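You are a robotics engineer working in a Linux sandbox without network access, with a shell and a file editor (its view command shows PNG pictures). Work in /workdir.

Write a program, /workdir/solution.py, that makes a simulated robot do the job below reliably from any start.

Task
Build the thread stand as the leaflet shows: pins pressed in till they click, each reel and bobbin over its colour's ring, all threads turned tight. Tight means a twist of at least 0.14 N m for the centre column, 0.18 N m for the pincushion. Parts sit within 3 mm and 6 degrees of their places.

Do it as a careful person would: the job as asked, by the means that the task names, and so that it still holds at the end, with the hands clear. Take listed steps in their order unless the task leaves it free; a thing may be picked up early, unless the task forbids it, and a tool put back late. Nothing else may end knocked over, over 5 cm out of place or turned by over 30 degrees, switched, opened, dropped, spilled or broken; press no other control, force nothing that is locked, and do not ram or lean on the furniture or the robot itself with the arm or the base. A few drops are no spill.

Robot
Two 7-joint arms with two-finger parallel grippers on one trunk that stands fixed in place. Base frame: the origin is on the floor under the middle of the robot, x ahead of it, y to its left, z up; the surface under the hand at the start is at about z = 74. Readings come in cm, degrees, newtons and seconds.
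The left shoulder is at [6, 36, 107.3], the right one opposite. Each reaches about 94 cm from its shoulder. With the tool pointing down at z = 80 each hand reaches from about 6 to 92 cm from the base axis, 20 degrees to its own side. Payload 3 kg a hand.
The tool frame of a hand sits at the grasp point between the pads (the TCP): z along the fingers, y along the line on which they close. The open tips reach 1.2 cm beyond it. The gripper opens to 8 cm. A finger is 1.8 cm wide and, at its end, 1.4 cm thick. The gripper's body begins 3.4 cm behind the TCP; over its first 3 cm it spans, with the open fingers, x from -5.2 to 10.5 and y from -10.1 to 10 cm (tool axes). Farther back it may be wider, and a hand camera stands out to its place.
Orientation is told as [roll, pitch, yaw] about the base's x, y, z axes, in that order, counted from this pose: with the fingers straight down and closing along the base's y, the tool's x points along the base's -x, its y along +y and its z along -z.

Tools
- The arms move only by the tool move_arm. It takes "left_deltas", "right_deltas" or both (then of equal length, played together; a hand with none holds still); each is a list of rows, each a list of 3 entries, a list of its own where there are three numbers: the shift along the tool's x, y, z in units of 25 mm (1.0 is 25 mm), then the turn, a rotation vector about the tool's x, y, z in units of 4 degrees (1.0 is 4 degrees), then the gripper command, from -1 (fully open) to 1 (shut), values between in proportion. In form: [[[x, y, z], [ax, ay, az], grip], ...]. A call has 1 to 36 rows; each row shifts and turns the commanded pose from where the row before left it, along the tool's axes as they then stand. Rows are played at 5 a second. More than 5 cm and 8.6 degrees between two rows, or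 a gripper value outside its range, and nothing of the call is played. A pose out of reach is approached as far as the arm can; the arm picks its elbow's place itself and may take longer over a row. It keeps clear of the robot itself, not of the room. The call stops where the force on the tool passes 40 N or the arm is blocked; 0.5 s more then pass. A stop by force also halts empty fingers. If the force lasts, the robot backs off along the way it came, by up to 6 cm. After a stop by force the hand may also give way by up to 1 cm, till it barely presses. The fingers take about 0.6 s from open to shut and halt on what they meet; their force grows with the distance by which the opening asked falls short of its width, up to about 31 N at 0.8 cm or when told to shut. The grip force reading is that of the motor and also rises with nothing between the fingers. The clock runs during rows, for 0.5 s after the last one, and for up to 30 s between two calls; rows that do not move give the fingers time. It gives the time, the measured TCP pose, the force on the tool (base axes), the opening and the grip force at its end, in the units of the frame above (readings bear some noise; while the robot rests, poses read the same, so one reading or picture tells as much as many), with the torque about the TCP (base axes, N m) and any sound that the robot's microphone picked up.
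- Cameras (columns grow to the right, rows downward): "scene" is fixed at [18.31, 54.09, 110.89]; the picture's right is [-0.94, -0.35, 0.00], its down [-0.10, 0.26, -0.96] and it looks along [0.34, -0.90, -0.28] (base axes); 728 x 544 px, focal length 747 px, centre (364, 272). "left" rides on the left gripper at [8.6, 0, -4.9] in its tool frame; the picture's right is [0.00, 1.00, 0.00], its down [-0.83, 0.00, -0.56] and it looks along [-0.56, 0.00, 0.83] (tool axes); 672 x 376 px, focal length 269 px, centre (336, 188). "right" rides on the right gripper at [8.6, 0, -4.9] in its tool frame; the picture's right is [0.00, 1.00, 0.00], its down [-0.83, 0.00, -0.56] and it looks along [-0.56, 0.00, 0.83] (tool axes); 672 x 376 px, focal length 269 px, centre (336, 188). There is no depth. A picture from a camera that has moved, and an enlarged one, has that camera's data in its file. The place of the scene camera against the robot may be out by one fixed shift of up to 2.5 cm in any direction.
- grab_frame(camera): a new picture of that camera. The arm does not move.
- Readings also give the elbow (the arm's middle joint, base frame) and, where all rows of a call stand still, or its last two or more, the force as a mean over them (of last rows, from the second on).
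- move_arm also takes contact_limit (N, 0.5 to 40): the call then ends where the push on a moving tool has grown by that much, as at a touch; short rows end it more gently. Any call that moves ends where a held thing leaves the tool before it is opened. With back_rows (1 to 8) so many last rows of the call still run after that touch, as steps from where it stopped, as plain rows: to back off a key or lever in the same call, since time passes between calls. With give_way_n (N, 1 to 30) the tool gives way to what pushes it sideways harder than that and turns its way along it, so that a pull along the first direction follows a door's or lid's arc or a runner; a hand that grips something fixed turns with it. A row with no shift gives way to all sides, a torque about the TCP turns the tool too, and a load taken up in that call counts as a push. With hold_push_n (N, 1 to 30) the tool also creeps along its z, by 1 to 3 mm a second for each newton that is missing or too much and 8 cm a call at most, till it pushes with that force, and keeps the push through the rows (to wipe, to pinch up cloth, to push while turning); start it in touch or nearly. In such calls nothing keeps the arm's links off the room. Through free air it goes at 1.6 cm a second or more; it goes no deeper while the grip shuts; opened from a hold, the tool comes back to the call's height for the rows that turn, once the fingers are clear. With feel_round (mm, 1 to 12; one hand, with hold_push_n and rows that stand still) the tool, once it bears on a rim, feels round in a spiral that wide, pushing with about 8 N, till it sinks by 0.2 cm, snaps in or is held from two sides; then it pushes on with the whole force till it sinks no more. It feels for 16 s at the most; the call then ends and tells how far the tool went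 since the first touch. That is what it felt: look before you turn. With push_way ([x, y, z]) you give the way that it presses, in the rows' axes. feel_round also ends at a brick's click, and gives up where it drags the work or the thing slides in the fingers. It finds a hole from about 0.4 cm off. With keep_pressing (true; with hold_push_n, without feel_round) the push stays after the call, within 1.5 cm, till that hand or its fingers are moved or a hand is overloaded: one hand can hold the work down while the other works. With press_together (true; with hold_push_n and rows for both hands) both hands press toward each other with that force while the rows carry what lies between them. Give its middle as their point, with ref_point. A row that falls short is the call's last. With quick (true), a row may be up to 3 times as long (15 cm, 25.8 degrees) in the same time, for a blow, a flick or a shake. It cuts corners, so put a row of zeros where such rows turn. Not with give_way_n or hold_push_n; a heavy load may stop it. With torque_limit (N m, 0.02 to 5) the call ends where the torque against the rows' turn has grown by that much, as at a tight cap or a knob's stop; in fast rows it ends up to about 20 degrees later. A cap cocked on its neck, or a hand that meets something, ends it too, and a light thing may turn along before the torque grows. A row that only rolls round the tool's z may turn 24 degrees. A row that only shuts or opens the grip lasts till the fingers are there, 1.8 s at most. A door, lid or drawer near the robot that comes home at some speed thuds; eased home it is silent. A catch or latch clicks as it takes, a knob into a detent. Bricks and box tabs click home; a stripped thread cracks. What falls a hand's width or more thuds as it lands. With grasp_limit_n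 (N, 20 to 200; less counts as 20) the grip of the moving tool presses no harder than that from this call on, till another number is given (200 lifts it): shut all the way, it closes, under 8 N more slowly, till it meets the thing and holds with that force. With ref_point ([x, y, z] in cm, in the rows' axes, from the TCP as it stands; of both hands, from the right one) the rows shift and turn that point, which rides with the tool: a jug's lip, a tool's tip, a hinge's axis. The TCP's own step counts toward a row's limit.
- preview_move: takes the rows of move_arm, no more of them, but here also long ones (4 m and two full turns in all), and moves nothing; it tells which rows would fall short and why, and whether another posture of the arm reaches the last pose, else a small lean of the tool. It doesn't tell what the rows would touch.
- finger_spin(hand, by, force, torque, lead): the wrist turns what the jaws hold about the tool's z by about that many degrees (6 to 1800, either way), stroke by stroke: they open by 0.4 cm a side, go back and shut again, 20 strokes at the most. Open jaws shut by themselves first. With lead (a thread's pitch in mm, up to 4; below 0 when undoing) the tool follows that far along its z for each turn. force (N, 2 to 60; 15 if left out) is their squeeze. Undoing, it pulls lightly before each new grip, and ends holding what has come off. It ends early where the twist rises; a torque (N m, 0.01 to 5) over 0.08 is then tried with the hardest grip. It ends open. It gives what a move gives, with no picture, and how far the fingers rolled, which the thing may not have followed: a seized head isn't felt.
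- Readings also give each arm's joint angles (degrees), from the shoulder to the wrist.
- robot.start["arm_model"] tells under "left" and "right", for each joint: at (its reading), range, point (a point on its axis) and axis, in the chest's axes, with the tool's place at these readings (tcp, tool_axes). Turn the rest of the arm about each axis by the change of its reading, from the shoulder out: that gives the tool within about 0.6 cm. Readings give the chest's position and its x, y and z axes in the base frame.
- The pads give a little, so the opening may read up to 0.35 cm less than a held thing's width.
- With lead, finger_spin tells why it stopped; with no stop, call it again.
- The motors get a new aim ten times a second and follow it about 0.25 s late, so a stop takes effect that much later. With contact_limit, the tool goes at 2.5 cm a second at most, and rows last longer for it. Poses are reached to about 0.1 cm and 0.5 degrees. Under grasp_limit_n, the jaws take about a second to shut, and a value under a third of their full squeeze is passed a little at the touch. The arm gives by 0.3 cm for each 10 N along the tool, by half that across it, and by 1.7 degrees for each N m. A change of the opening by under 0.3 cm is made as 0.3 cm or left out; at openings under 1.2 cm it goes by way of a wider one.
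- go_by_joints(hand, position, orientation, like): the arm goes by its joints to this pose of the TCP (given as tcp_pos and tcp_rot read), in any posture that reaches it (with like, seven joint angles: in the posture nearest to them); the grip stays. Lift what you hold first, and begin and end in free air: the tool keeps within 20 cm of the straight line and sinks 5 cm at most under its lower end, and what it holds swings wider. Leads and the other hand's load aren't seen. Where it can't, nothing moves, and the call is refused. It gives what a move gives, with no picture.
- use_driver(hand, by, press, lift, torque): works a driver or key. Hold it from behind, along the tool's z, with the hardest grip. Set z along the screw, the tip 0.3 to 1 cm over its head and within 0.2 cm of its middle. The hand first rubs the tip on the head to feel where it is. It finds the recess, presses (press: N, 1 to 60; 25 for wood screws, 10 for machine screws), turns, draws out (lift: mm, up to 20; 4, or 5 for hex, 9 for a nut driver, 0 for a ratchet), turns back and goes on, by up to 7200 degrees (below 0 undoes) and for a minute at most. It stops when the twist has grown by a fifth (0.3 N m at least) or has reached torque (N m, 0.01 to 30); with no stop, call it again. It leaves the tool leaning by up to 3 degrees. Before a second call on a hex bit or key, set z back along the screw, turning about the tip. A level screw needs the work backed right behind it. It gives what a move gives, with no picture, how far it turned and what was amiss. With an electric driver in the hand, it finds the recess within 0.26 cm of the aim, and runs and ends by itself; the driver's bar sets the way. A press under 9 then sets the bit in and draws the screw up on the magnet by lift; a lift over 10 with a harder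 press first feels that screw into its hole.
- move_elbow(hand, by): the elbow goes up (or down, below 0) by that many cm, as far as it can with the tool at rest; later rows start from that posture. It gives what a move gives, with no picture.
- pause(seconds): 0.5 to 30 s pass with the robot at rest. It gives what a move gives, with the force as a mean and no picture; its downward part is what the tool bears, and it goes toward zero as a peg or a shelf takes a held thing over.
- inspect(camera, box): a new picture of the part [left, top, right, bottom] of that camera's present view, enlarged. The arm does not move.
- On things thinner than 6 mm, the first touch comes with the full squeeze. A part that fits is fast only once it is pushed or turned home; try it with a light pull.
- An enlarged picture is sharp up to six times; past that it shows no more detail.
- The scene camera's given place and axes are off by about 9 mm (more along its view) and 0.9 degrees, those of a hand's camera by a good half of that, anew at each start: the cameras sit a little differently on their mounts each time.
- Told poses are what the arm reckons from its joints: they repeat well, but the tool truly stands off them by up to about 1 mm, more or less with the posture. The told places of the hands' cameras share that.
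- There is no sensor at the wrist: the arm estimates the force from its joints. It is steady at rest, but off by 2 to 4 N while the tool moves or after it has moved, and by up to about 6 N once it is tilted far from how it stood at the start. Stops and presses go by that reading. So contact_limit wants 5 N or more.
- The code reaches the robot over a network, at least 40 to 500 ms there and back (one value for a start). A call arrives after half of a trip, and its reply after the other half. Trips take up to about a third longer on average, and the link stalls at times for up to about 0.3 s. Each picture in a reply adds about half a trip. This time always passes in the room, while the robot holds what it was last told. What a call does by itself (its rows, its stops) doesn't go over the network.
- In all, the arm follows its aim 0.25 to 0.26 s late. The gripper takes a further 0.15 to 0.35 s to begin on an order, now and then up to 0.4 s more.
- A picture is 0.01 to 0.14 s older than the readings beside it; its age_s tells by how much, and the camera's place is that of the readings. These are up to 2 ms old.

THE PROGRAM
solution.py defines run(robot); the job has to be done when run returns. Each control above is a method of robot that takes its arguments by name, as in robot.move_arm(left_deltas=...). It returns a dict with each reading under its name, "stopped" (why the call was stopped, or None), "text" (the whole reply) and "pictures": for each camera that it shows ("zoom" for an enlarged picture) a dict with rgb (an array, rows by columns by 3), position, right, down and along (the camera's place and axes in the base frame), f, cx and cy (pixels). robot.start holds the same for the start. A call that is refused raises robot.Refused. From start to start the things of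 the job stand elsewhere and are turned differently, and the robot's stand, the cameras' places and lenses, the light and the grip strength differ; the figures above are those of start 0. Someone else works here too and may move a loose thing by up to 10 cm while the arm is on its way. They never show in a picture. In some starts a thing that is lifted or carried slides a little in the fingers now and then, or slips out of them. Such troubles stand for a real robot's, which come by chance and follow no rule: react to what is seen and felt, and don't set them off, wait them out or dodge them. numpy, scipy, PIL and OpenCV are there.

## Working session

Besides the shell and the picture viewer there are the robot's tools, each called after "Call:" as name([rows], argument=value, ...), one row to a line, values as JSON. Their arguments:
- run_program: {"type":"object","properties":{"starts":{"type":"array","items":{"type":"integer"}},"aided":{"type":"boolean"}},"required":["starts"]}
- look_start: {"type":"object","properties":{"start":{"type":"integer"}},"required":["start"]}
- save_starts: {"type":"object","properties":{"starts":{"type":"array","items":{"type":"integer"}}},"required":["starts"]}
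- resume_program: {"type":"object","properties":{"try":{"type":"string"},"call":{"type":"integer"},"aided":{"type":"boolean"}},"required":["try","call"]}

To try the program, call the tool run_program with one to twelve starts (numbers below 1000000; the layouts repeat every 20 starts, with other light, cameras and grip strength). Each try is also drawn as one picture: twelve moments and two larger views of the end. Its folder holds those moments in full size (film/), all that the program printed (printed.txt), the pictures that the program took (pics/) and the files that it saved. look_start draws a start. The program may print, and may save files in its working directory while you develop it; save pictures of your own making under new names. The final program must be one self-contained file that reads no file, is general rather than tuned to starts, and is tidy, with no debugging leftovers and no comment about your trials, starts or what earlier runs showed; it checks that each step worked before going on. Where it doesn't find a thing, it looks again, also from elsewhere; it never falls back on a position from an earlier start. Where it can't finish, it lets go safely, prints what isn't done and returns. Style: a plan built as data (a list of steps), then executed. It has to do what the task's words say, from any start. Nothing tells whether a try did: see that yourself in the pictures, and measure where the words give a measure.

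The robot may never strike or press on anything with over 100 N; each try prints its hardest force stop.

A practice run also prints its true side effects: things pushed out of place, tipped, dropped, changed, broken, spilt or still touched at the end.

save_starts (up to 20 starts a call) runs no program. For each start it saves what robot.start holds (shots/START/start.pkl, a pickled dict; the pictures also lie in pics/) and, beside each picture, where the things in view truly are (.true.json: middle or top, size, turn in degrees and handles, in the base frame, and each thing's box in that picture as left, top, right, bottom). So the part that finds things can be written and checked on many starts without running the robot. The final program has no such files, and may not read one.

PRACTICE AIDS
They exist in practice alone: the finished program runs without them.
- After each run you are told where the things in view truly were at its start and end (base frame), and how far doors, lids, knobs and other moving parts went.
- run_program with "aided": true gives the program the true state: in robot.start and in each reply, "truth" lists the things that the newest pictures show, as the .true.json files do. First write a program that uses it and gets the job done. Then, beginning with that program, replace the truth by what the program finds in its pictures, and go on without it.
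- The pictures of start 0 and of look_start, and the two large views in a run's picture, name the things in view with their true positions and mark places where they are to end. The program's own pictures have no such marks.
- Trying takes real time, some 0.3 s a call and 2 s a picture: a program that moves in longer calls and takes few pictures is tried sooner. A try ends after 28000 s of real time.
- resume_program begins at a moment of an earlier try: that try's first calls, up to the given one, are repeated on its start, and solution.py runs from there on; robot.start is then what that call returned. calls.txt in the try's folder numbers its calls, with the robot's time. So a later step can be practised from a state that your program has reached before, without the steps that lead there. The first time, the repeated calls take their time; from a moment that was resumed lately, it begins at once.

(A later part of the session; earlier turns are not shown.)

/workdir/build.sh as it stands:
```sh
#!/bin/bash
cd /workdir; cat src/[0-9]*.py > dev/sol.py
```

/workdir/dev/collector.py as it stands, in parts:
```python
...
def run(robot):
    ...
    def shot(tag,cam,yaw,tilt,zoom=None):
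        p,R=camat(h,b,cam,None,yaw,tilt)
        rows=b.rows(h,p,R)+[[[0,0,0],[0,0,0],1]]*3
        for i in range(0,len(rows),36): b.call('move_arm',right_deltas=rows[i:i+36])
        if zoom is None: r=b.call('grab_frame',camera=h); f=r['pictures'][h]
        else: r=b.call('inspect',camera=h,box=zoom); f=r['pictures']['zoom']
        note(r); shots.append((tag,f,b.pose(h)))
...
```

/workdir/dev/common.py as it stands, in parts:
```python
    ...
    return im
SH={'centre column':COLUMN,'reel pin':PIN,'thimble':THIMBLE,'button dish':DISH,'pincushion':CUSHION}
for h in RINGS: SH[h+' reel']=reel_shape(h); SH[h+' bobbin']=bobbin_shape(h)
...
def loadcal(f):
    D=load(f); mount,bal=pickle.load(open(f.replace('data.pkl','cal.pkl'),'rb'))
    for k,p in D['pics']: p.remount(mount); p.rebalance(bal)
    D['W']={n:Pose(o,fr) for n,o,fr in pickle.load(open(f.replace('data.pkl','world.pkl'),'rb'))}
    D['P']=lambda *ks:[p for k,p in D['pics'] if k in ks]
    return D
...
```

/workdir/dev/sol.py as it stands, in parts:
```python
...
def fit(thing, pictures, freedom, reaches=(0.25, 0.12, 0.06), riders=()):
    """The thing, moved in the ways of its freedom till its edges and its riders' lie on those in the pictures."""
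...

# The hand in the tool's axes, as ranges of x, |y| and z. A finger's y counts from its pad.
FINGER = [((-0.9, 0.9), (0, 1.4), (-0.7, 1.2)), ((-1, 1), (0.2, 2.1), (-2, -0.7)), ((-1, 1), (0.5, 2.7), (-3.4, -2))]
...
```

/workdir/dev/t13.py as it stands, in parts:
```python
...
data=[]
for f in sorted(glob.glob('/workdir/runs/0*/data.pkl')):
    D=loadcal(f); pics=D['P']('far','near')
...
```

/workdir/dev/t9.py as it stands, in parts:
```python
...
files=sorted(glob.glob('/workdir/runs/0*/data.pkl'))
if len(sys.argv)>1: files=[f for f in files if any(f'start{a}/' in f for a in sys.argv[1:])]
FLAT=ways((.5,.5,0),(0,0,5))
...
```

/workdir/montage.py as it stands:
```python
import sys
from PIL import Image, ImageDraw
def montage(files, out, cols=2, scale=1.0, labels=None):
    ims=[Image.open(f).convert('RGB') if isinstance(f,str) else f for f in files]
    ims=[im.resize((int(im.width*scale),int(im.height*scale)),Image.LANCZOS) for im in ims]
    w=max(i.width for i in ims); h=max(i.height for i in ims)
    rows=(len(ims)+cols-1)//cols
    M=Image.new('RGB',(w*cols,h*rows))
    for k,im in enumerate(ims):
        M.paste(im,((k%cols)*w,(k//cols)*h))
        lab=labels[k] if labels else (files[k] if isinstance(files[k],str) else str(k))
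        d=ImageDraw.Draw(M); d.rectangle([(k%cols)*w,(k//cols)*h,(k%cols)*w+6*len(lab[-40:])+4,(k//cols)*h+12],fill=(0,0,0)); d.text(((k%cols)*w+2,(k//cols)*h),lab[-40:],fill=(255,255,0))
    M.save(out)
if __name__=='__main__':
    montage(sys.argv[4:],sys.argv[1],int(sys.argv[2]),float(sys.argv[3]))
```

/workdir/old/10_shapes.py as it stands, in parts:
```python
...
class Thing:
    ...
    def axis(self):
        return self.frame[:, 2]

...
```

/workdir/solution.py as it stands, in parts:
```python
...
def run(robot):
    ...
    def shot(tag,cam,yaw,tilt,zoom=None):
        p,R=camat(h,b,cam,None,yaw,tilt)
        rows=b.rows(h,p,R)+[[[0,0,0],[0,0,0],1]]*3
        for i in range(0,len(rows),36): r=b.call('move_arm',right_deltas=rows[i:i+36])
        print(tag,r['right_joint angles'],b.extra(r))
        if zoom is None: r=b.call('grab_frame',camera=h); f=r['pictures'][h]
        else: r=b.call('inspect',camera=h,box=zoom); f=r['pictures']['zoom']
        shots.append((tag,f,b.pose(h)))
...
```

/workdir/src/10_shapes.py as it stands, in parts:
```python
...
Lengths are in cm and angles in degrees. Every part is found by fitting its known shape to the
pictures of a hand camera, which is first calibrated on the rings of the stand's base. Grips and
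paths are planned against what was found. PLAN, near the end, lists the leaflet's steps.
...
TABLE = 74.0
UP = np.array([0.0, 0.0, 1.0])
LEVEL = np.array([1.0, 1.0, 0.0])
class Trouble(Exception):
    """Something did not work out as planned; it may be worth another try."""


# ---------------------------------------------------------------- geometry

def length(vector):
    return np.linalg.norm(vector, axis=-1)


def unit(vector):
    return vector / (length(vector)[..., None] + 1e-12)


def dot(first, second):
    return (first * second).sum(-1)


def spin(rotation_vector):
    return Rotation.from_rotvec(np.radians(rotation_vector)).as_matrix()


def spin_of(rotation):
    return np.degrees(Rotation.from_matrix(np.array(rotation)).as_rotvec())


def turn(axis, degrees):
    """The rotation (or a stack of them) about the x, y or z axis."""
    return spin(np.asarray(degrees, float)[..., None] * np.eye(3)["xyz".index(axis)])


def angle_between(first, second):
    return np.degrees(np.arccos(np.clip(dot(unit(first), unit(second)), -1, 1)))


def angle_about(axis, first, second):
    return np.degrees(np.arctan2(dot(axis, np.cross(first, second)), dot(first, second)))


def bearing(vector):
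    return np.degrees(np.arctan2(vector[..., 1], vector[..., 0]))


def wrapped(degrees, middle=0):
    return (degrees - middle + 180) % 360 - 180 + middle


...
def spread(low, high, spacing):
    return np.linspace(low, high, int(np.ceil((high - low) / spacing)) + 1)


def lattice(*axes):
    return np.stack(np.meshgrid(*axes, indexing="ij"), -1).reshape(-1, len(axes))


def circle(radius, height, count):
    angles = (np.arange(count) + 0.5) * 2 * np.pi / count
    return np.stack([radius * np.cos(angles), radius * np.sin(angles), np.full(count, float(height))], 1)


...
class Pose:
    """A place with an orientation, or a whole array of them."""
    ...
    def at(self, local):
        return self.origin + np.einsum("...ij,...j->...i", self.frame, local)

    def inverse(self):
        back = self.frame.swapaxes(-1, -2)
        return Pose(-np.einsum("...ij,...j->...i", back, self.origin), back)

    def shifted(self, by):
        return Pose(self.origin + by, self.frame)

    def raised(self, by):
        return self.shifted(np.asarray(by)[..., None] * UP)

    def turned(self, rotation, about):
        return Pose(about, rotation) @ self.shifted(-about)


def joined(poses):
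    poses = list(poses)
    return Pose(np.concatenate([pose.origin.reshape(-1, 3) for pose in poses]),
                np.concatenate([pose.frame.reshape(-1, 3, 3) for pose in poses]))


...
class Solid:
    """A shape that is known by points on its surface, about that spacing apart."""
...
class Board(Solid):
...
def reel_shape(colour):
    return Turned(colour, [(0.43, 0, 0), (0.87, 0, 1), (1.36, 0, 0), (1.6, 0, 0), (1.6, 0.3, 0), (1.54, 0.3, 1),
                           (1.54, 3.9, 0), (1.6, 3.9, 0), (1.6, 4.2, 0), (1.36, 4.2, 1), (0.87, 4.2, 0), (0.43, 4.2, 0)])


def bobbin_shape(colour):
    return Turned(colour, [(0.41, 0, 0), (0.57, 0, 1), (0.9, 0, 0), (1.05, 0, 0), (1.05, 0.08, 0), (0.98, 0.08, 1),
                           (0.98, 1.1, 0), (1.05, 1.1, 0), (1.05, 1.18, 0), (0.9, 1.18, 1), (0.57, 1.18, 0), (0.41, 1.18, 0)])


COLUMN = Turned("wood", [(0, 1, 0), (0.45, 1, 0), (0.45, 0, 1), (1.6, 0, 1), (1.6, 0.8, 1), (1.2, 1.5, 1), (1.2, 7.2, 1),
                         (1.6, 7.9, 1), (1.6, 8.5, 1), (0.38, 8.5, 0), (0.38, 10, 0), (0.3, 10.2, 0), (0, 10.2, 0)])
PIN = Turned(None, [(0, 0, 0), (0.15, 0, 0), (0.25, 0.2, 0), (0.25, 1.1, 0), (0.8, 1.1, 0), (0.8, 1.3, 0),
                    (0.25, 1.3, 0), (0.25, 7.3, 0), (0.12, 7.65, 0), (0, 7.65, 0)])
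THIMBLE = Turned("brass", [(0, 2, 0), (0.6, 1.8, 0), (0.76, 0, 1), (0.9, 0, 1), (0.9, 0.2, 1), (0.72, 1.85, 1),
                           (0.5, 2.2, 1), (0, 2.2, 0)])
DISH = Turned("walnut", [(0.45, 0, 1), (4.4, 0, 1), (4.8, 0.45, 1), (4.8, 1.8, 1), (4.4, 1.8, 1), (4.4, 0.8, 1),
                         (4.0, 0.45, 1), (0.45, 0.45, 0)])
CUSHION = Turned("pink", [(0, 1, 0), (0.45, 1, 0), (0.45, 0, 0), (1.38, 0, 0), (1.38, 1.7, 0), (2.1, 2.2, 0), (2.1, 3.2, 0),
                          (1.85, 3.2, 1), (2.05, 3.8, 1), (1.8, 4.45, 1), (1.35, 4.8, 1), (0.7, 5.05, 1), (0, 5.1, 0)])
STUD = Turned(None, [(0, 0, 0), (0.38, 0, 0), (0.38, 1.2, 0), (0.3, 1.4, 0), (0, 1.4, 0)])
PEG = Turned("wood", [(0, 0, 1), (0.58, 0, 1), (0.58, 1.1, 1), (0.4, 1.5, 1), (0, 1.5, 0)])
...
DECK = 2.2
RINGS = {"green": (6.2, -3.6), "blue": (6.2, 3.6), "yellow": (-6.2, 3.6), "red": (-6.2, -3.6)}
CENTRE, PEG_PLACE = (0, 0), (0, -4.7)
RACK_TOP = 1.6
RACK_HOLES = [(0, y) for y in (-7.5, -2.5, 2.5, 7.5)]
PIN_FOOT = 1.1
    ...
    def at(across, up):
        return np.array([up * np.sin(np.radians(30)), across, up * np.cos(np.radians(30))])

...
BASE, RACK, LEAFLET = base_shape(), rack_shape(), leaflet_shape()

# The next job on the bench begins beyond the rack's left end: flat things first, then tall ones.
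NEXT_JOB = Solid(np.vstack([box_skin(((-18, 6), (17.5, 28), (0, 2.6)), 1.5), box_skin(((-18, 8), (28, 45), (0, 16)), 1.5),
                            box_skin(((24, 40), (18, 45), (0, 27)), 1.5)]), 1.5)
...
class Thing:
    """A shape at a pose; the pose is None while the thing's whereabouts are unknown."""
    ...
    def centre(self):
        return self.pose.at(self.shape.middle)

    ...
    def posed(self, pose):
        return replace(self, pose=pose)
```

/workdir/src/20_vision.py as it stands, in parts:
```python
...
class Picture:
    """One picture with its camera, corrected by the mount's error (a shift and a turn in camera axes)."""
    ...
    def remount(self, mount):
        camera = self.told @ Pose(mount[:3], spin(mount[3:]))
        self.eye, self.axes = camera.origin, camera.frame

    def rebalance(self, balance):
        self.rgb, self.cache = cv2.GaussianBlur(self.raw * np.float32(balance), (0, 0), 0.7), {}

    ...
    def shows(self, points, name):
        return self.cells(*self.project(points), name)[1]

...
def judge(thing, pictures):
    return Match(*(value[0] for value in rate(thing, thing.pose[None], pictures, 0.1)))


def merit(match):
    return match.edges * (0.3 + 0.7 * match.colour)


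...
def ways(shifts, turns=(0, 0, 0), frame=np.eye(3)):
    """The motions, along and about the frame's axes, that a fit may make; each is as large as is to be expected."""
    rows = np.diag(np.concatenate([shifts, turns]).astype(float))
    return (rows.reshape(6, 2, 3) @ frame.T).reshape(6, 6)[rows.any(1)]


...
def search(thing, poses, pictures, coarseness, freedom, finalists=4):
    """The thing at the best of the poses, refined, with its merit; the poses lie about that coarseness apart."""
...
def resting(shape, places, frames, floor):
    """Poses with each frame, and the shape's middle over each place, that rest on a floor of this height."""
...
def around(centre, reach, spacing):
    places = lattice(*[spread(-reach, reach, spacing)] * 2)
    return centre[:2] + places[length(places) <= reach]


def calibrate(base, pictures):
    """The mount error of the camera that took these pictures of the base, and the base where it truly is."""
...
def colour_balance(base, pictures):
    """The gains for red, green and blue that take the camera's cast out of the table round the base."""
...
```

```bash
cd /workdir; sed -i 's/(1.2, 1.5, 1), (1.2, 7.2, 1),/(1.2, 1.5, 1), (1.2, 7, 1),/; s/(1.6, 7.9, 1), (1.6, 8.5, 1)/(1.6, 7.7, 1), (1.6, 8.5, 1)/' src/10_shapes.py
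cat > src/30_arm.py <<'E'
# ---------------------------------------------------------------- the arms

DOWN = turn("y", 180)
CAMERA = Pose((8.6, 0, -4.9), turn("y", -34.2) @ turn("z", 90))
UPPER_ARM, FOREARM, ELBOW_OFFSET, WRIST_OFFSET, HAND_LENGTH = 31.6, 38.4, 8.25, 8.8, 20.7

# The hand in the tool's axes, as ranges of x, |y| and z. A finger's y counts from its pad.
FINGER = [((-0.9, 0.9), (0, 1.4), (-0.7, 1.2)), ((-1, 1), (0.2, 2.1), (-2, -0.7)), ((-1, 1), (0.5, 2.7), (-3.4, -2))]
BODY = [((-2.2, 2.2), (-10.3, 10.3), (-5, -3.3)), ((-2.8, 2.8), (-10.4, 10.4), (-10, -5)),
        ((-5.6, 0), (-1.8, 1.8), (-8.4, -4.2)), ((7.1, 11.4), (-1.6, 1.6), (-8.1, -4.4)), ((0, 9), (-1.2, 1.2), (-13, -6)),
        ((-6, 6), (-9.8, 9.8), (-17, -9.8)), ((-7, 7), (-7, 7), (-28, -17))]
PLENTY = 2.5


def finger_boxes(opening):
    return [(x, np.add(y, opening / 2), z) for x, y, z in FINGER]


def fingers_at(tool, opening):
    skin = np.vstack([lattice(*(spread(low + 0.15, high - 0.15, 0.4) for low, high in box)) for box in finger_boxes(opening)])
    return Thing("fingers", Solid(np.vstack([skin, skin * [1, -1, 1]]), 0.45), tool)


def hand_frame(yaw, tilt):
    """Fingers down, turned by yaw; a tilt above zero swings the camera up over the fingers."""
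    return turn("z", yaw) @ DOWN @ turn("y", tilt)


def yaw_of(tool):
    return bearing(tool.frame[..., 1]) - 90


def lowest(tools, boxes):
    corners = np.vstack([lattice(*box) for box in boxes])
    return tools.height + (tools.frame[..., 2, :] @ np.vstack([corners, corners * [1, -1, 1]]).T).min(-1)


def hand_room(tools, opening, cloud, load=None):
    """How far the hand and its load stay from the table and from the cloud's points, at each tool pose."""
    room = np.minimum(lowest(tools, BODY) - TABLE, PLENTY)
    room[lowest(tools, finger_boxes(opening)) < TABLE + 0.1] = 0
    boxes = np.float32(finger_boxes(opening) + BODY)
    for index in range(len(tools)):
        local = np.float32((cloud - tools.origin[index]) @ tools.frame[index])
        near = local[(np.abs(local - np.float32([2.5, 0, -10])) < np.float32([13, 13.5, 22])).all(1)]
        x, y, z = near[:, 0], np.abs(near[:, 1]), near[:, 2]
        for (x0, x1), (y0, y1), (z0, z1) in boxes:
            gaps = np.maximum(np.maximum(np.maximum(x0 - x, x - x1), np.maximum(y0 - y, y - y1)), np.maximum(z0 - z, z - z1))
            room[index] = gaps.min(initial=room[index])
        if load:
            inside = (local - load.pose.origin) @ load.pose.frame - load.shape.middle
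            gaps = np.maximum(length(inside[:, :2]) - load.shape.radius, np.abs(inside[:, 2]) - load.shape.height / 2)
            room[index] = min(gaps.min(initial=room[index]), tools[index].at(load.skin)[:, 2].min() - TABLE)
    return room


def way(start, end, stride, swing=0):
    """Poses from start to end, a stride apart at most; the tool swings about the vertical on the way."""
    swing = wrapped(yaw_of(end) - yaw_of(start), swing)
    shift, rest = end.origin - start.origin, spin_of(start.frame.T @ turn("z", -swing) @ end.frame)
    count = int(max(length(shift), (abs(swing) + length(rest)) / 2.6) / stride) + 1
    shares = np.arange(1, count + 1)[:, None] / count
    return Pose(start.origin + shares * shift, turn("z", shares[:, 0] * swing) @ start.frame @ spin(shares * rest))


def apart(first, second):
    """The distance and the angle between two poses."""
    return length(first.origin - second.origin), length(spin_of(first.frame.swapaxes(-1, -2) @ second.frame))


class Arm:
    """One arm with its gripper and camera. Its aim is the pose that was last commanded."""

    def __init__(self, robot, side):
        self.robot, self.side = robot, side
        model = robot.start["arm_model"][side]
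        self.shoulder = np.add(robot.start["chest position"], model["point"][0])
        self.limits = np.array([(-150, 150), (-90, 90), (-90, 90), (37, 164), (-125, 125), (14, 165),
                                np.add(model["range"][6], (12, -12))])
        self.home = Pose((38, 1.4 * self.shoulder[1], 108), DOWN)
        lens = robot.start["pictures"][side]
        self.focal, self.view = lens["f"], 2 * np.array([lens["cx"], lens["cy"]])
        self.mount, self.balance, self.calibrated = np.zeros(6), np.ones(3), False
        self.opening, self.load = 8.0, None
        self.read(robot.start)
        self.aim = self.pose

    def read(self, reply):
        frame = Rotation.from_euler("xyz", reply[f"{self.side}_tcp_rot"], degrees=True).as_matrix() @ DOWN
        self.pose, self.width = Pose(reply[f"{self.side}_tcp_pos"], frame), reply[f"{self.side}_grip_width"]

    def call(self, control, **arguments):
        reply = getattr(self.robot, control)(**arguments)
        self.read(reply)
        distance, angle = apart(self.pose, self.aim)
        if distance > 0.25 or angle > 1.2:
            self.aim = self.pose
        return reply

    def posture(self, tools):
        """The joint angles that reach each pose with the elbow up, and points along the forearm."""
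        flange, approach = tools.at((0, 0, -HAND_LENGTH)) - self.shoulder, tools.axis
        upper, lower = np.hypot(UPPER_ARM, ELBOW_OFFSET), np.hypot(FOREARM, ELBOW_OFFSET)
        upper_skew, lower_skew = np.arctan2(ELBOW_OFFSET, UPPER_ARM), np.arctan2(ELBOW_OFFSET, FOREARM)
        forearm = unit(flange * LEVEL)
        for _ in range(10):
            sideways = unit(forearm - dot(forearm, approach)[..., None] * approach)
            wrist = flange - WRIST_OFFSET * sideways
            bend = np.arccos(np.clip((dot(wrist, wrist) - upper ** 2 - lower ** 2) / (2 * upper * lower), -1, 1))
            lean = (np.radians(angle_between(wrist, UP)) - upper_skew
                    - np.arctan2(lower * np.sin(bend), upper + lower * np.cos(bend)))
            elbow = bend + upper_skew + lower_skew
            forearm = unit(wrist * LEVEL) * np.sin(lean + elbow)[..., None] + UP * np.cos(lean + elbow)[..., None]
        hinge = np.cross(sideways, approach)
        joints = [bearing(wrist), np.degrees(lean), 0 * lean, np.degrees(elbow),
                  angle_about(forearm, np.cross(UP, unit(wrist * LEVEL)), hinge), angle_between(forearm, approach),
                  wrapped(angle_about(approach, hinge, tools.frame[..., 1]), self.limits[6].mean())]
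        return np.stack(joints, -1), np.stack([self.shoulder + wrist - back * forearm for back in (0, 8, 16)], -2)

    def ease(self, tools, cloud):
        """By how many degrees the joints keep inside their limits; below zero if the forearm meets something."""
        joints, forearm = self.posture(tools)
        margin = np.minimum(joints - self.limits[:, 0], self.limits[:, 1] - joints).min(-1)
        gaps = np.minimum(cKDTree(cloud).query(forearm, distance_upper_bound=10)[0], forearm[..., 2] - TABLE)
        return np.where(gaps.min(-1) > 8.5, margin, -1)

    def play(self, poses, openings=None, **options):
        """Commands the poses, a row each; gives the last reply."""
        grips = 1 - np.broadcast_to(self.opening if openings is None else openings, len(poses)) / 4
        for first in range(0, len(poses), 36):
            rows = []
            for index in range(first, min(first + 36, len(poses))):
                step, self.aim = self.aim.inverse() @ poses[index], poses[index]
                rows.append([(step.origin / 2.5).tolist(), (spin_of(step.frame) / 4).tolist(), float(grips[index])])
            self.opening = 4 * (1 - rows[-1][2])
            reply = self.call("move_arm", **{f"{self.side}_deltas": rows}, **options)
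            if reply["stopped"] or apart(self.pose, poses[index])[0] > 1.5:
                break
        if self.load and (reply["stopped"] or self.width < 0.15):
            self.call("pause", seconds=0.8)
            if self.width < 0.15:
                name, self.load = self.load.name, None
                raise Slipped(name)
        return reply

    def rest(self, rows, **options):
        return self.play(joined([self.aim] * rows), **options)

    def grip(self, opening):
        self.opening = opening
        self.rest(3)

    def glide(self, goal, stride=0.6, **options):
        """A short straight move that ends at rest."""
        return self.play(joined([way(self.aim, goal, stride), goal, goal]), **options)

    def settle(self, goal):
        """Glides to the goal and takes out what the joints' friction leaves of the way."""
        self.glide(goal)
        for _ in range(3):
            miss = (goal.origin - self.pose.origin) * LEVEL
            if length(miss) < 0.05:
                break
            self.glide(self.aim.shifted(0.8 * miss))

    def crossings(self, start, end, stride):
        """The straight way between two poses, and then one that swings the hand round upright in between."""
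        joints = self.posture(joined([start, end]))[0]
        swing = np.diff(joints[:, 0] - joints[:, 6])[0]
        yield way(start, end, stride, swing)
        outward = (start.origin + end.origin) / 2 - self.shoulder
        hub = self.shoulder + unit(outward * LEVEL) * np.clip(length(outward * LEVEL), 48, 64) + outward * UP
        first, second = Pose(hub, hand_frame(yaw_of(start), 0)), Pose(hub, hand_frame(yaw_of(end), 0))
        yield joined([way(start, first, stride), way(first, second, stride, swing), way(second, end, stride)])

    def route(self, goal, cloud, opening):
        """The lowest clear way up, across and down to the goal, as these three legs."""
        slack = min(0, self.ease(self.aim, cloud)) - 6
        for height in min(self.aim.height, goal.height) + np.arange(0, 32, 1.2):
            start, end = (pose.raised(max(0, height - pose.height)) for pose in (self.aim, goal))
            for fine, coarse in zip(self.crossings(start, end, 1.4), self.crossings(start, end, 3.2)):
                fine = joined([start, fine])
                if (self.ease(fine, cloud).min() > slack and np.abs(np.diff(self.posture(fine)[0], axis=0)).max() < 40
                        and all(hand_room(fine, width, cloud, self.load).min() > 0.9 for width in {opening, self.opening})):
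                    return way(self.aim, start, 1.2), coarse, way(end, goal, 1.2)
        raise Trouble(f"the {self.side} arm finds no clear way")

    def travel(self, goal, cloud, opening=None):
        """Goes to the goal; the fingers change to the new opening once they are clear."""
        opening = self.opening if opening is None else opening
        for _ in range(2):
            up, across, down = self.route(goal, cloud, opening)
            poses = joined([up, up[-1], across, across[-1], down, goal, goal, goal])
            reply = self.play(poses, np.where(np.arange(len(poses)) <= len(up), self.opening, opening))
            distance, angle = apart(self.pose, goal)
            if distance < 0.5 and angle < 2.5:
                return
            if reply["stopped"]:
                self.glide(self.aim.raised(2))
                raise Trouble(f"the {self.side} arm was stopped: {reply['stopped']}")
            self.untangle()
        raise Trouble(f"the {self.side} arm falls short of its goal")

    def untangle(self):
        """Brings the joints back into the posture that the plans count on, high over the bench."""
        self.glide(self.aim.raised(max(0, 100 - self.aim.height)), 2)
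        outward = unit((self.aim.origin - self.shoulder) * LEVEL)
        goal = Pose(self.shoulder + 48 * outward, hand_frame(bearing(outward), 0))
        self.call("go_by_joints", hand=self.side, position=goal.origin.tolist(),
                  orientation=[0, 0, float(bearing(outward))], like=self.posture(goal)[0].tolist())

    def picture(self, points=None):
        """A picture of the whole view, or enlarged round these points."""
        if points is None:
            shot = self.robot.grab_frame(camera=self.side)["pictures"][self.side]
        else:
            local = (self.pose @ CAMERA).inverse().at(points)
            pixels = self.view / 2 + self.focal * local[:, :2] / np.maximum(local[:, 2:], 2)
            size = self.view * np.clip(((np.ptp(pixels, axis=0) + 40) / self.view).max(), 0.25, 1)
            corner = np.clip((pixels.min(0) + pixels.max(0) - size) / 2, 0, self.view - size)
            box = [int(value) for value in (*corner, *(corner + size))]
            shot = self.robot.inspect(camera=self.side, box=box)["pictures"]["zoom"]
        return Picture(shot, self.mount, self.balance, fingers_at(self.pose, self.width))


E
python3 - <<'E'
s=open('/workdir/src/10_shapes.py').read()
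s=s.replace('''    """Something did not work out as planned; it may be worth another try."""
''','''    """Something did not work out as planned; it may be worth another try."""


class Slipped(Trouble):
    """The named part is no longer between the fingers."""
''')
open('/workdir/src/10_shapes.py','w').write(s)
E
cat > src/40_bench.py <<'E'
# ---------------------------------------------------------------- the bench

SLIDE, SLIDE_AND_TURN = ways((0.5, 0.5, 0)), ways((0.5, 0.5, 0), (0, 0, 5))
FOUND, GONE = 0.42, 0.22


def standing(pose):
    return pose.axis[2] > 0.95


def stances(shape):
    """The frames in which a turned shape can rest: standing, lying and on its head."""
    slant = 84.5 if shape is PIN else 95 if shape is THIMBLE else 77 if shape is CUSHION else 90
    lying = turn("z", np.arange(0, 360, 12 if shape.size > 2 else 20)) @ turn("y", 180 - slant if shape is PIN else slant)
    if shape is COLUMN:
        return [lying, np.eye(3)]
    if shape is PIN:
        return [lying]
    return [np.eye(3), turn("y", 180)] if shape is DISH else [np.eye(3), lying, turn("y", 180)]


def stud_end_settled(column, pictures):
    """The lying column, turned end for end if its stud shows better at the other end."""
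    other = column.posed(column.pose @ Pose((0, 0, 8.5), turn("x", 180)))
    here, there = (judge(Thing(column.name, STUD, one.pose @ Pose((0, 0, 8.8))), pictures).edges for one in (column, other))
    return other if there > max(here + 0.1, 0.15) else column


class Bench:
    """What is where. Riders keep their pose on the base or on the rack; fixed ones can't shift on it."""

    def __init__(self, parts):
        fittings = [Thing("base", BASE), Thing("rack", RACK), Thing("leaflet", LEAFLET), Thing("stud", STUD),
                    Thing("peg", PEG), Thing("next job", NEXT_JOB)]
        self.things = {thing.name: thing for thing in fittings + parts}
        self.riders = {"stud": ("base", Pose((*CENTRE, DECK))), "peg": ("base", Pose((*PEG_PLACE, DECK)))}
        self.fixed = {"stud", "peg"}
        self.visited = []

    def __getitem__(self, name):
        return self.things[name]

    def put(self, thing):
        self.things[thing.name] = thing
        for name, (carrier, pose) in self.riders.items():
            if carrier == thing.name:
                self.things[name] = self[name].posed(thing.pose and thing.pose @ pose)
        if thing.pose is not None and isinstance(thing.shape, Turned):
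            self.visited.append(thing.centre[:2])

    def mount(self, name, carrier, pose):
        self.riders[name] = carrier, pose
        self.put(self[carrier])

    def forget(self, name):
        self.riders.pop(name, None)
        self.put(self[name].posed(None))

    def known(self):
        return [thing for thing in self.things.values() if thing.pose is not None]

    def cloud(self, *without):
        return np.vstack([np.zeros((1, 3))] + [thing.skin for thing in self.known() if thing.name not in without])

    def cover(self, pictures, *extra):
        for picture in pictures:
            picture.cover([*(thing for thing in self.known() if thing.shape is not NEXT_JOB), *extra])

    def free_holes(self, carrier, places, height):
        poses = [self[carrier].pose @ Pose((*place, height - PIN_FOOT)) for place in places]
        pins = [thing.pose.origin for thing in self.known() if thing.shape is PIN]
        return [pose for pose in poses if all(length((pose.origin - pin) * LEVEL) > 1 for pin in pins)]

    def trials(self, thing, centre, reach):
        """Sets of poses in which to look for the thing, the likeliest first, each with its coarseness and freedom."""
        shape = thing.shape
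        if isinstance(shape, Board):
            yaws = {BASE: np.arange(0, 360, 7.5), RACK: np.arange(-90, 90, 6), LEAFLET: np.arange(-30, 31, 2.5)}[shape]
            coarseness = 1.0 if shape is LEAFLET else 0.75
            freedom = ways((1, 1, 0.02 if shape is RACK else 0.5), (0, 0, 5))
            yield resting(shape, around(centre, reach, coarseness), turn("z", yaws), TABLE), coarseness, freedom
            return
        if shape is PIN:
            holes = self.free_holes("rack", RACK_HOLES, RACK_TOP) + self.free_holes("base", RINGS.values(), DECK)
            if holes:
                yield joined(holes), 0.3, ways((0.3, 0.3, 0.4), (2, 2, 0))
        coarseness = 0.3 if shape is PIN else float(np.clip(0.3 * shape.size, 0.35, 0.7))
        places, others = around(centre, reach, coarseness), cKDTree(self.cloud(thing.name))
        on_deck = (np.abs(self["base"].pose.inverse().at(np.insert(places, 2, TABLE, 1))[:, :2]) < (9.5, 6.6)).all(1)
        for frames in stances(shape):
            for floor, spots in ((TABLE, places[~on_deck]), (TABLE + DECK, places[on_deck])):
                poses = resting(shape, spots, frames, floor)
                if len(poses):
                    poses = poses[others.query(poses.at(shape.middle), distance_upper_bound=3)[0] > 0.3 * min(shape.radius, 1.5)]
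                    yield poses, coarseness, SLIDE if frames.ndim == 2 else ways((0.5, 0.5, 0.1), (2, 2, 5))

    def seek(self, name, pictures, centre, reach):
        """Searches the pictures for the thing within reach of the centre; tells whether it was found."""
        self.forget(name)
        self.cover(pictures)
        best, best_score = None, FOUND
        for poses, coarseness, freedom in self.trials(self[name], centre, reach):
            found, score = search(self[name], poses, pictures, coarseness, freedom)
            if score > best_score:
                best, best_score = found, score
            if best_score > 0.6:
                break
        if best is None:
            return False
        if isinstance(best.shape, Board):
            best = best.posed(Pose(np.append(best.pose.origin[:2], TABLE), best.pose.frame))
        if best.shape is COLUMN and not standing(best.pose):
            best = stud_end_settled(best, pictures)
        self.put(best)
        return True

    def refit(self, name, pictures, reach=1.0):
        """Corrects the thing's pose by the pictures; tells whether they show it near its known place."""
        thing = self[name]
        lying = isinstance(thing.shape, Board) or not standing(thing.pose)
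        shifts = Pose(np.insert(around(np.zeros(3), reach, 0.25), 2, 0, 1))
        turns = [thing.pose.turned(turn("z", angle), thing.centre) for angle in ((-6, -3, 0, 3, 6) if lying else (0,))]
        found, score = search(thing, joined(shifts @ pose for pose in turns), pictures, 0.3, SLIDE_AND_TURN if lying else SLIDE, 2)
        if score < 0.75 * FOUND:
            return False
        self.put(stud_end_settled(found, pictures) if found.shape is COLUMN and lying else found)
        return True

    def missing(self, picture):
        """The names of the loose things that the picture should show but doesn't."""
        loose = [thing for thing in self.known() if thing.name not in self.riders and thing.shape not in (NEXT_JOB, LEAFLET, PIN)]
        near = [(thing.name, judge(thing, [picture])) for thing in loose if length(thing.centre - picture.eye) < 32]
        doubtful = [name for name, match in near if match.shown > 0.75 and merit(match) < GONE]
        return [name for name in doubtful if not self.refit(name, [picture])]

    def track_stand(self, picture):
        """Corrects the base's pose by its rings and by what is fixed on it; tells whether it is there."""
        riders = [self[name] for name in self.fixed]
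        self.put(fit(self["base"], [picture], ways((0.3, 0.3, 0), (0, 0, 0.3)), (0.4, 0.2, 0.1, 0.05), riders))
        matches = [judge(self[name], [picture]) for name in ("base", *self.fixed)]
        weights = [match.shown * (5 if index == 0 else 1) for index, match in enumerate(matches)]
        return sum(weights) < 0.3 or dot(np.array(weights), [match.edges / min(1, match.shown / 0.7 + 1e-6) for match in matches]) > 0.3 * sum(weights)

    def free_spots(self, part):
        """Places on the table, among those where things have stood, with room to set the part down; best first."""
        visited = np.array(self.visited)
        places = lattice(*(spread(low, high, 1.5) for low, high in zip(visited.min(0), visited.max(0))))
        places = places[Delaunay(visited, qhull_options="QJ").find_simplex(places) >= 0]
        cloud = self.cloud(part.name)
        room = cKDTree(cloud[:, :2]).query(places)[0] - part.shape.radius
        cost = length(places - part.centre[:2]) + length(places - self["base"].centre[:2]) - 5 * np.minimum(room, 6)
        spots = []
        for index in np.argsort(cost):
            if room[index] > 1.8 and all(length(places[index] - spot) > 7 for spot in spots):
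                spots.append(places[index])
        return [np.append(spot, TABLE) for spot in spots[:8]]


E
cat > src/50_planner.py <<'E'
# ---------------------------------------------------------------- choosing grips

# Where the TCP goes on a part's axis when it stands and when it lies, how far beside the axis,
# the opening that clears the part, and the range of widths that tell it is held.
Grip = namedtuple("Grip", "top side offsets opening widths reversible")

# Where a part is to go: its pose there, how far above that it meets its pin or hole, and the gaps it may drop.
Goal = namedtuple("Goal", "pose lead gaps")
Transfer = namedtuple("Transfer", "cost arm pick place gap")

SLANTS = [0] + [sign * size for size in (12, 22, 32, 41, 45, 55, 65, 72, 90, 110, 125, 135) for sign in (1, -1)]
AZIMUTHS = Pose(frame=turn("z", np.arange(0, 360, 10)))
HOVER = 4.0


def holds(part, grip):
    """For each slant of the hand against the part's axis, the tool poses that hold it so."""
    pose, lean = part.pose, angle_between(part.pose.axis, UP)
    ends = [Pose(pose.origin, turn("z", bearing(pose.axis)) @ turn("y", lean))]
    if grip.reversible and lean > 45:
        ends = ends[:int(lean < 135)] + [ends[0] @ Pose(part.shape.height * UP, turn("x", 180))]
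    for slant in SLANTS:
        for end in ends:
            height = grip.top if standing(end) else part.shape.height - grip.top if end.axis[2] < -0.95 else grip.side
            for offset in grip.offsets:
                tools = end @ AZIMUTHS @ Pose((0, offset, height), hand_frame(0, slant))
                tools = tools[(np.abs(tools.frame[:, 2, 1]) < 0.1) & (tools.axis[:, 2] < -0.6)]
                if len(tools):
                    floor = part.skin[:, 2].min() if pose.height > TABLE + 1.9 else TABLE
                    tools = tools.raised(np.maximum(floor + 0.17 - lowest(tools, finger_boxes(grip.opening)), 0))
                    if hand_room(tools[:1], grip.opening, part.skin)[0] > 0.15:
                        yield slant, tools, tools[0].inverse() @ end


class Planner:
    """Chooses the arm, the slant and the turn of the hand for moving a part. It shuns poses that have failed."""

    def __init__(self, bench, arms):
        self.bench, self.arms, self.shunned = bench, arms, []

    def costs(self, arms, tools, opening, cloud, rise, target):
        """For each arm and tool pose, what speaks against coming down to it from that rise with the target in sight."""
        ease = np.array([np.minimum(arm.ease(tools, cloud), arm.ease(tools.raised(rise), cloud)) for arm in arms])
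        room = np.where((ease > 0).any(0), PLENTY, 0)
        for height in spread(0, rise, 2):
            open_ones = np.flatnonzero(room > 0.2)
            room[open_ones] = np.minimum(room[open_ones], hand_room(tools[open_ones].raised(height), opening, cloud))
        eyes = tools.raised(rise).at(CAMERA.origin)
        rays = target + unit(eyes - target)[:, None] * np.arange(2.5, 12, 0.5)[:, None]
        blind = cKDTree(cloud).query(rays, distance_upper_bound=1)[0].min(1) < 0.8
        costs = 1.5 / (0.2 + np.maximum(room, 0)) + 12 / (5 + np.clip(ease, 0, 45)) + 1.5 * blind
        for pose in self.shunned:
            distance, angle = apart(tools, pose)
            costs = costs + 2 * ((distance < 2) & (angle < 25))
        return np.where((room > 0.2) & (ease > 0), costs, np.inf)

    def placings(self, arms, load, goal, grip, cloud):
        """The ways to put the load at the goal: tool poses, their gaps, and their cost for each arm."""
        turns = AZIMUTHS if standing(goal.pose) else Pose(frame=turn("z", np.arange(0, 360, 2)))
        tools = goal.pose @ turns @ load.inverse()
        tools = tools[(np.abs(tools.frame[:, 2, 1]) < np.abs(tools.frame[:, 2, 1]).min() + 0.03) & (tools.axis[:, 2] < -0.25)]
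        target = goal.pose.origin + goal.lead * UP
        costs = [self.costs(arms, tools.raised(gap), grip.opening, cloud, goal.lead + 1.2 - gap, target) + gap
                 for gap in goal.gaps]
        return joined(tools.raised(gap) for gap in goal.gaps), np.repeat(goal.gaps, len(tools)), np.hstack(costs)

    def transfer(self, part, grip, goal, steepest=180):
        """The best way to move the part to the goal in one grip, or None."""
        cloud, best = self.bench.cloud(part.name), Transfer(np.inf, *[None] * 4)
        idle = np.array([0 if arm is self.arms[0] else 3 for arm in self.arms])
        for slant, tools, load in holds(part, grip):
            effort = abs(slant) / 25 if standing(part.pose) else abs(abs(slant) - (45 if standing(goal.pose) else 90)) / 25
            if abs(slant) > steepest or effort + 1.6 >= best.cost:
                continue
            picks = self.costs(self.arms, tools, grip.opening, cloud, HOVER, part.centre) + idle[:, None]
            if effort + picks.min() + 0.8 >= best.cost:
                continue
            places, gaps, costs = self.placings(self.arms, load, goal, grip, cloud)
            swings = np.abs(wrapped(yaw_of(tools)[:, None] - yaw_of(places))) / 500
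            total = effort + picks[:, :, None] + costs[:, None, :] + swings
            if total.min(initial=np.inf) < best.cost:
                arm, pick, place = np.unravel_index(total.argmin(), total.shape)
                best = Transfer(total.min(), self.arms[arm], tools[pick], places[place], gaps[place])
        return best if best.arm else None

    def relay(self, part, grip, goal, steepest):
        """A goal on the way and the transfer to it, for a part that can't go to its goal in one grip."""
        spots = self.bench.free_spots(part)
        if part.shape is PIN:
            uprights = [Goal(hole, PIN_FOOT, (0.1,)) for hole in self.bench.free_holes("rack", RACK_HOLES, RACK_TOP)]
        else:
            uprights = [Goal(Pose(spot), 0, (0, 0.25)) for spot in spots]
        for stop in uprights:
            first = self.transfer(part, grip, stop)
            if first and self.transfer(part.posed(stop.pose), grip, goal, steepest):
                return stop, first
        cloud = cKDTree(self.bench.cloud(part.name)[:, :2])
        for spot in spots:
            for heading in (0, 50, -50, 100):
                lying = part.posed(resting(part.shape, spot[None, :2], turn("z", heading) @ turn("y", 90), TABLE)[0])
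                stop = Goal(lying.pose, 0, (0.1, 0.5))
                first = cloud.query(lying.skin[:, :2])[0].min() > 1.5 and self.transfer(part, grip, stop)
                if first and any(self.transfer(lying, grip, onward) for onward in uprights[:2] or [goal]):
                    return stop, first
        raise Trouble(f"no grip on the {part.name} leads to its place")

    def viewpoint(self, arm, target, distance, yaw, tilt):
        """The free pose, nearest to the one wished for, from which the arm's camera looks at the target."""
        changes = lattice([0, 4, 8, 14, 22], np.arange(-180, 180, 20), [0, -10, 10, -20, 20, -35, -50])
        changes = changes[np.argsort(np.abs(changes) @ [1 / 4, 1 / 25, 1 / 10], kind="stable")]
        hands = Pose(frame=hand_frame(yaw + changes[:, 1], tilt + changes[:, 2]))
        cameras = hands @ CAMERA
        tools = hands.shifted(target - (distance + changes[:, :1]) * cameras.axis - cameras.origin)
        cloud = self.bench.cloud()
        for index in np.flatnonzero((arm.ease(tools, cloud) > 6) & (tools.height > TABLE + 10) & (cameras.axis[:, 2] < -0.45)):
            if hand_room(tools[index:index + 1], arm.opening, cloud)[0] > 2:
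                return tools[index]
        raise Trouble(f"the {arm.side} arm finds no place to look from")


E
cat > src/60_job.py <<'E'
# ---------------------------------------------------------------- the job

# A part, how it is gripped, its seat on the base (place and height), the height at which it meets
# its pin, stud or hole, how it is finished there, and for a thread the torque in N m.
Step = namedtuple("Step", "part shape grip place height entry finish torque", defaults=[None])

PIN_TIP = DECK - PIN_FOOT + PIN.height
REEL_GRIP = Grip(3.8, 3.2, (0,), 4.4, (2.6, 3.5), True)
BOBBIN_GRIP = Grip(1.4, 1.2, (0,), 3.3, (1.6, 2.4), True)
PIN_GRIP = Grip(6.7, 5.8, (0,), 1.8, (0.2, 0.8), False)

PLAN = [
    Step("centre column", COLUMN, Grip(8.7, 6.5, (0,), 4.6, (1.9, 3.5), False), CENTRE, DECK, DECK + STUD.height, "screw", 0.25),
    *[Step(f"pin for the {colour} ring", PIN, PIN_GRIP, place, DECK - PIN_FOOT, DECK, "click") for colour, place in RINGS.items()],
    *[Step(f"{colour} reel", reel_shape(colour), REEL_GRIP, place, 2.45, PIN_TIP, "rest") for colour, place in RINGS.items()],
    *[Step(f"{colour} bobbin", bobbin_shape(colour), BOBBIN_GRIP, place, 6.65, PIN_TIP, "rest") for colour, place in RINGS.items()],
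    Step("thimble", THIMBLE, Grip(2.4, 1.9, (0,), 2.9, (1.0, 2.0), False), PEG_PLACE, DECK, DECK + PEG.height, "rest"),
    Step("button dish", DISH, Grip(2.05, 2.05, (4.6, -4.6), 2.2, (0.2, 0.8), False), CENTRE, 10.7, DECK + COLUMN.height, "rest"),
    Step("pincushion", CUSHION, Grip(3.2, 3.0, (0,), 5.4, (2.4, 4.5), False), CENTRE, 11.15, DECK + COLUMN.height, "screw", 0.3),
]

# Looks over the bench before anything is known, as TCP place, yaw and tilt.
FIRST_LOOKS = [((41, -36, 107), 0, 0), ((41, -4, 107), 0, 0), ((48, -22, 107), 0, 15), ((44, -48, 107), 25, -5)]
# Closer looks, as a place on the table seen from the rack, distance, yaw and tilt.
CLOSER_LOOKS = [((x, y), distance, 0, tilt) for x, distance, tilt, sweep in ((-11, 27, 30, (5, -18, -41)), (7, 30, 15, (-41, -18, 5)))
                for y in sweep]
THREAD_PITCH = 1.25
ATTEMPTS = 10


class Job:
    """Carries out the steps, checking each one."""

    def __init__(self, robot):
        self.arms = [Arm(robot, "right"), Arm(robot, "left")]
        self.arm = self.arms[0]
        self.bench = Bench([Thing(step.part, step.shape) for step in PLAN])
        self.planner = Planner(self.bench, self.arms)

    # ------------------------------------------------------------ looking

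    def look(self, points=None):
        picture = self.arm.picture(points)
        load = self.arm.load
        self.bench.cover([picture], *([load.posed(self.arm.pose @ load.pose)] if load else []))
        return picture

    def look_at(self, target, distance, yaw, tilt, points=None):
        self.arm.travel(self.planner.viewpoint(self.arm, target, distance, yaw, tilt), self.bench.cloud())
        return self.look(points)

    def closer_looks(self, yaw=0):
        rack = self.bench["rack"].pose
        return [self.look_at(rack.at((*place, 0)), distance, yaw + turned, tilt) for place, distance, turned, tilt in CLOSER_LOOKS]

    def calibrate_camera(self, earlier=()):
        """Finds the mount error and the colour cast of the working arm's camera."""
        base, arm = self.bench["base"], self.arm
        heading = bearing(base.centre - arm.shoulder)
        pictures = [*earlier] + [self.look_at(base.centre, distance, heading + yaw, tilt, base.skin)
                                 for distance, yaw, tilt in ((20, -75, -5), (27, 0, 15), (20, 75, -5))]
        self.bench.cover(pictures)
        showing = [picture for picture in pictures if picture.shows(base.skin, "base").mean() > 0.5]
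        arm.mount, base = calibrate(base, showing)
        if judge(base, showing).edges < 0.6:
            raise Trouble("the base's rings don't match from one picture to the next")
        arm.balance, arm.calibrated = colour_balance(base, pictures), True
        for picture in pictures:
            picture.remount(arm.mount)
            picture.rebalance(arm.balance)
        self.bench.put(base)
        return pictures

    def survey(self):
        """Finds the base, the rack, the leaflet and the parts."""
        bench, pictures = self.bench, []
        for place, yaw, tilt in FIRST_LOOKS:
            self.arm.travel(Pose(place, hand_frame(yaw, tilt)), bench.cloud(), 0)
            pictures.append(self.look())
            if (len(pictures) > 1 and bench.seek("base", pictures, np.array([58, -22]), 36)
                    and bench.seek("rack", pictures, bench["base"].centre, 40)
                    and bench.seek("leaflet", pictures, bench["rack"].pose.at((25, -22, 0)), 22)):
                break
        else:
            raise Trouble("the base, the rack and the leaflet are not all in sight")
        bench.put(bench["next job"].posed(bench["rack"].pose))
        pictures = self.calibrate_camera(pictures + self.closer_looks())
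        bench.refit("leaflet", pictures, 2)
        if not bench.refit("rack", pictures, 2):
            raise Trouble("the rack is not where it first seemed to be")
        pins = [step.part for step in PLAN if step.shape is PIN]
        for name, hole in zip(pins, RACK_HOLES):
            bench.mount(name, "rack", Pose((*hole, RACK_TOP - PIN_FOOT)))
        for step in sorted(PLAN, key=lambda step: -step.shape.radius):
            if step.part not in pins:
                bench.seek(step.part, pictures, bench["rack"].pose.at((0, -18, 0)), 44)

    def find(self, name, near):
        """Looks for a thing round its last place, from more and more sides, and then all over the bench."""
        bench, pictures = self.bench, []
        target = np.append(near[:2], TABLE)
        heading = bearing(target - self.arm.shoulder)
        for distance, yaw, tilt in ((28, 0, 25), (28, 60, 10), (28, -60, 10)):
            pictures.append(self.look_at(target, distance, heading + yaw, tilt))
            if bench[name].shape is PIN:
                bench.refit("rack", pictures) or bench.seek("rack", pictures, bench["rack"].centre, 13)
            if len(pictures) > 1 and bench.seek(name, pictures, target, 15):
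                return
        if not bench.seek(name, pictures + self.closer_looks(), bench["rack"].pose.at((0, -18, 0)), 44):
            raise Trouble(f"the {name} is nowhere in sight")

    def catch_up(self, names, picture):
        """Finds the things that have left their places, and says so."""
        places = {name: self.bench[name].centre for name in names}
        for name in names:
            self.bench.forget(name)
        for name, place in places.items():
            if not self.bench.seek(name, [picture], place, 12):
                self.find(name, place)
        if names:
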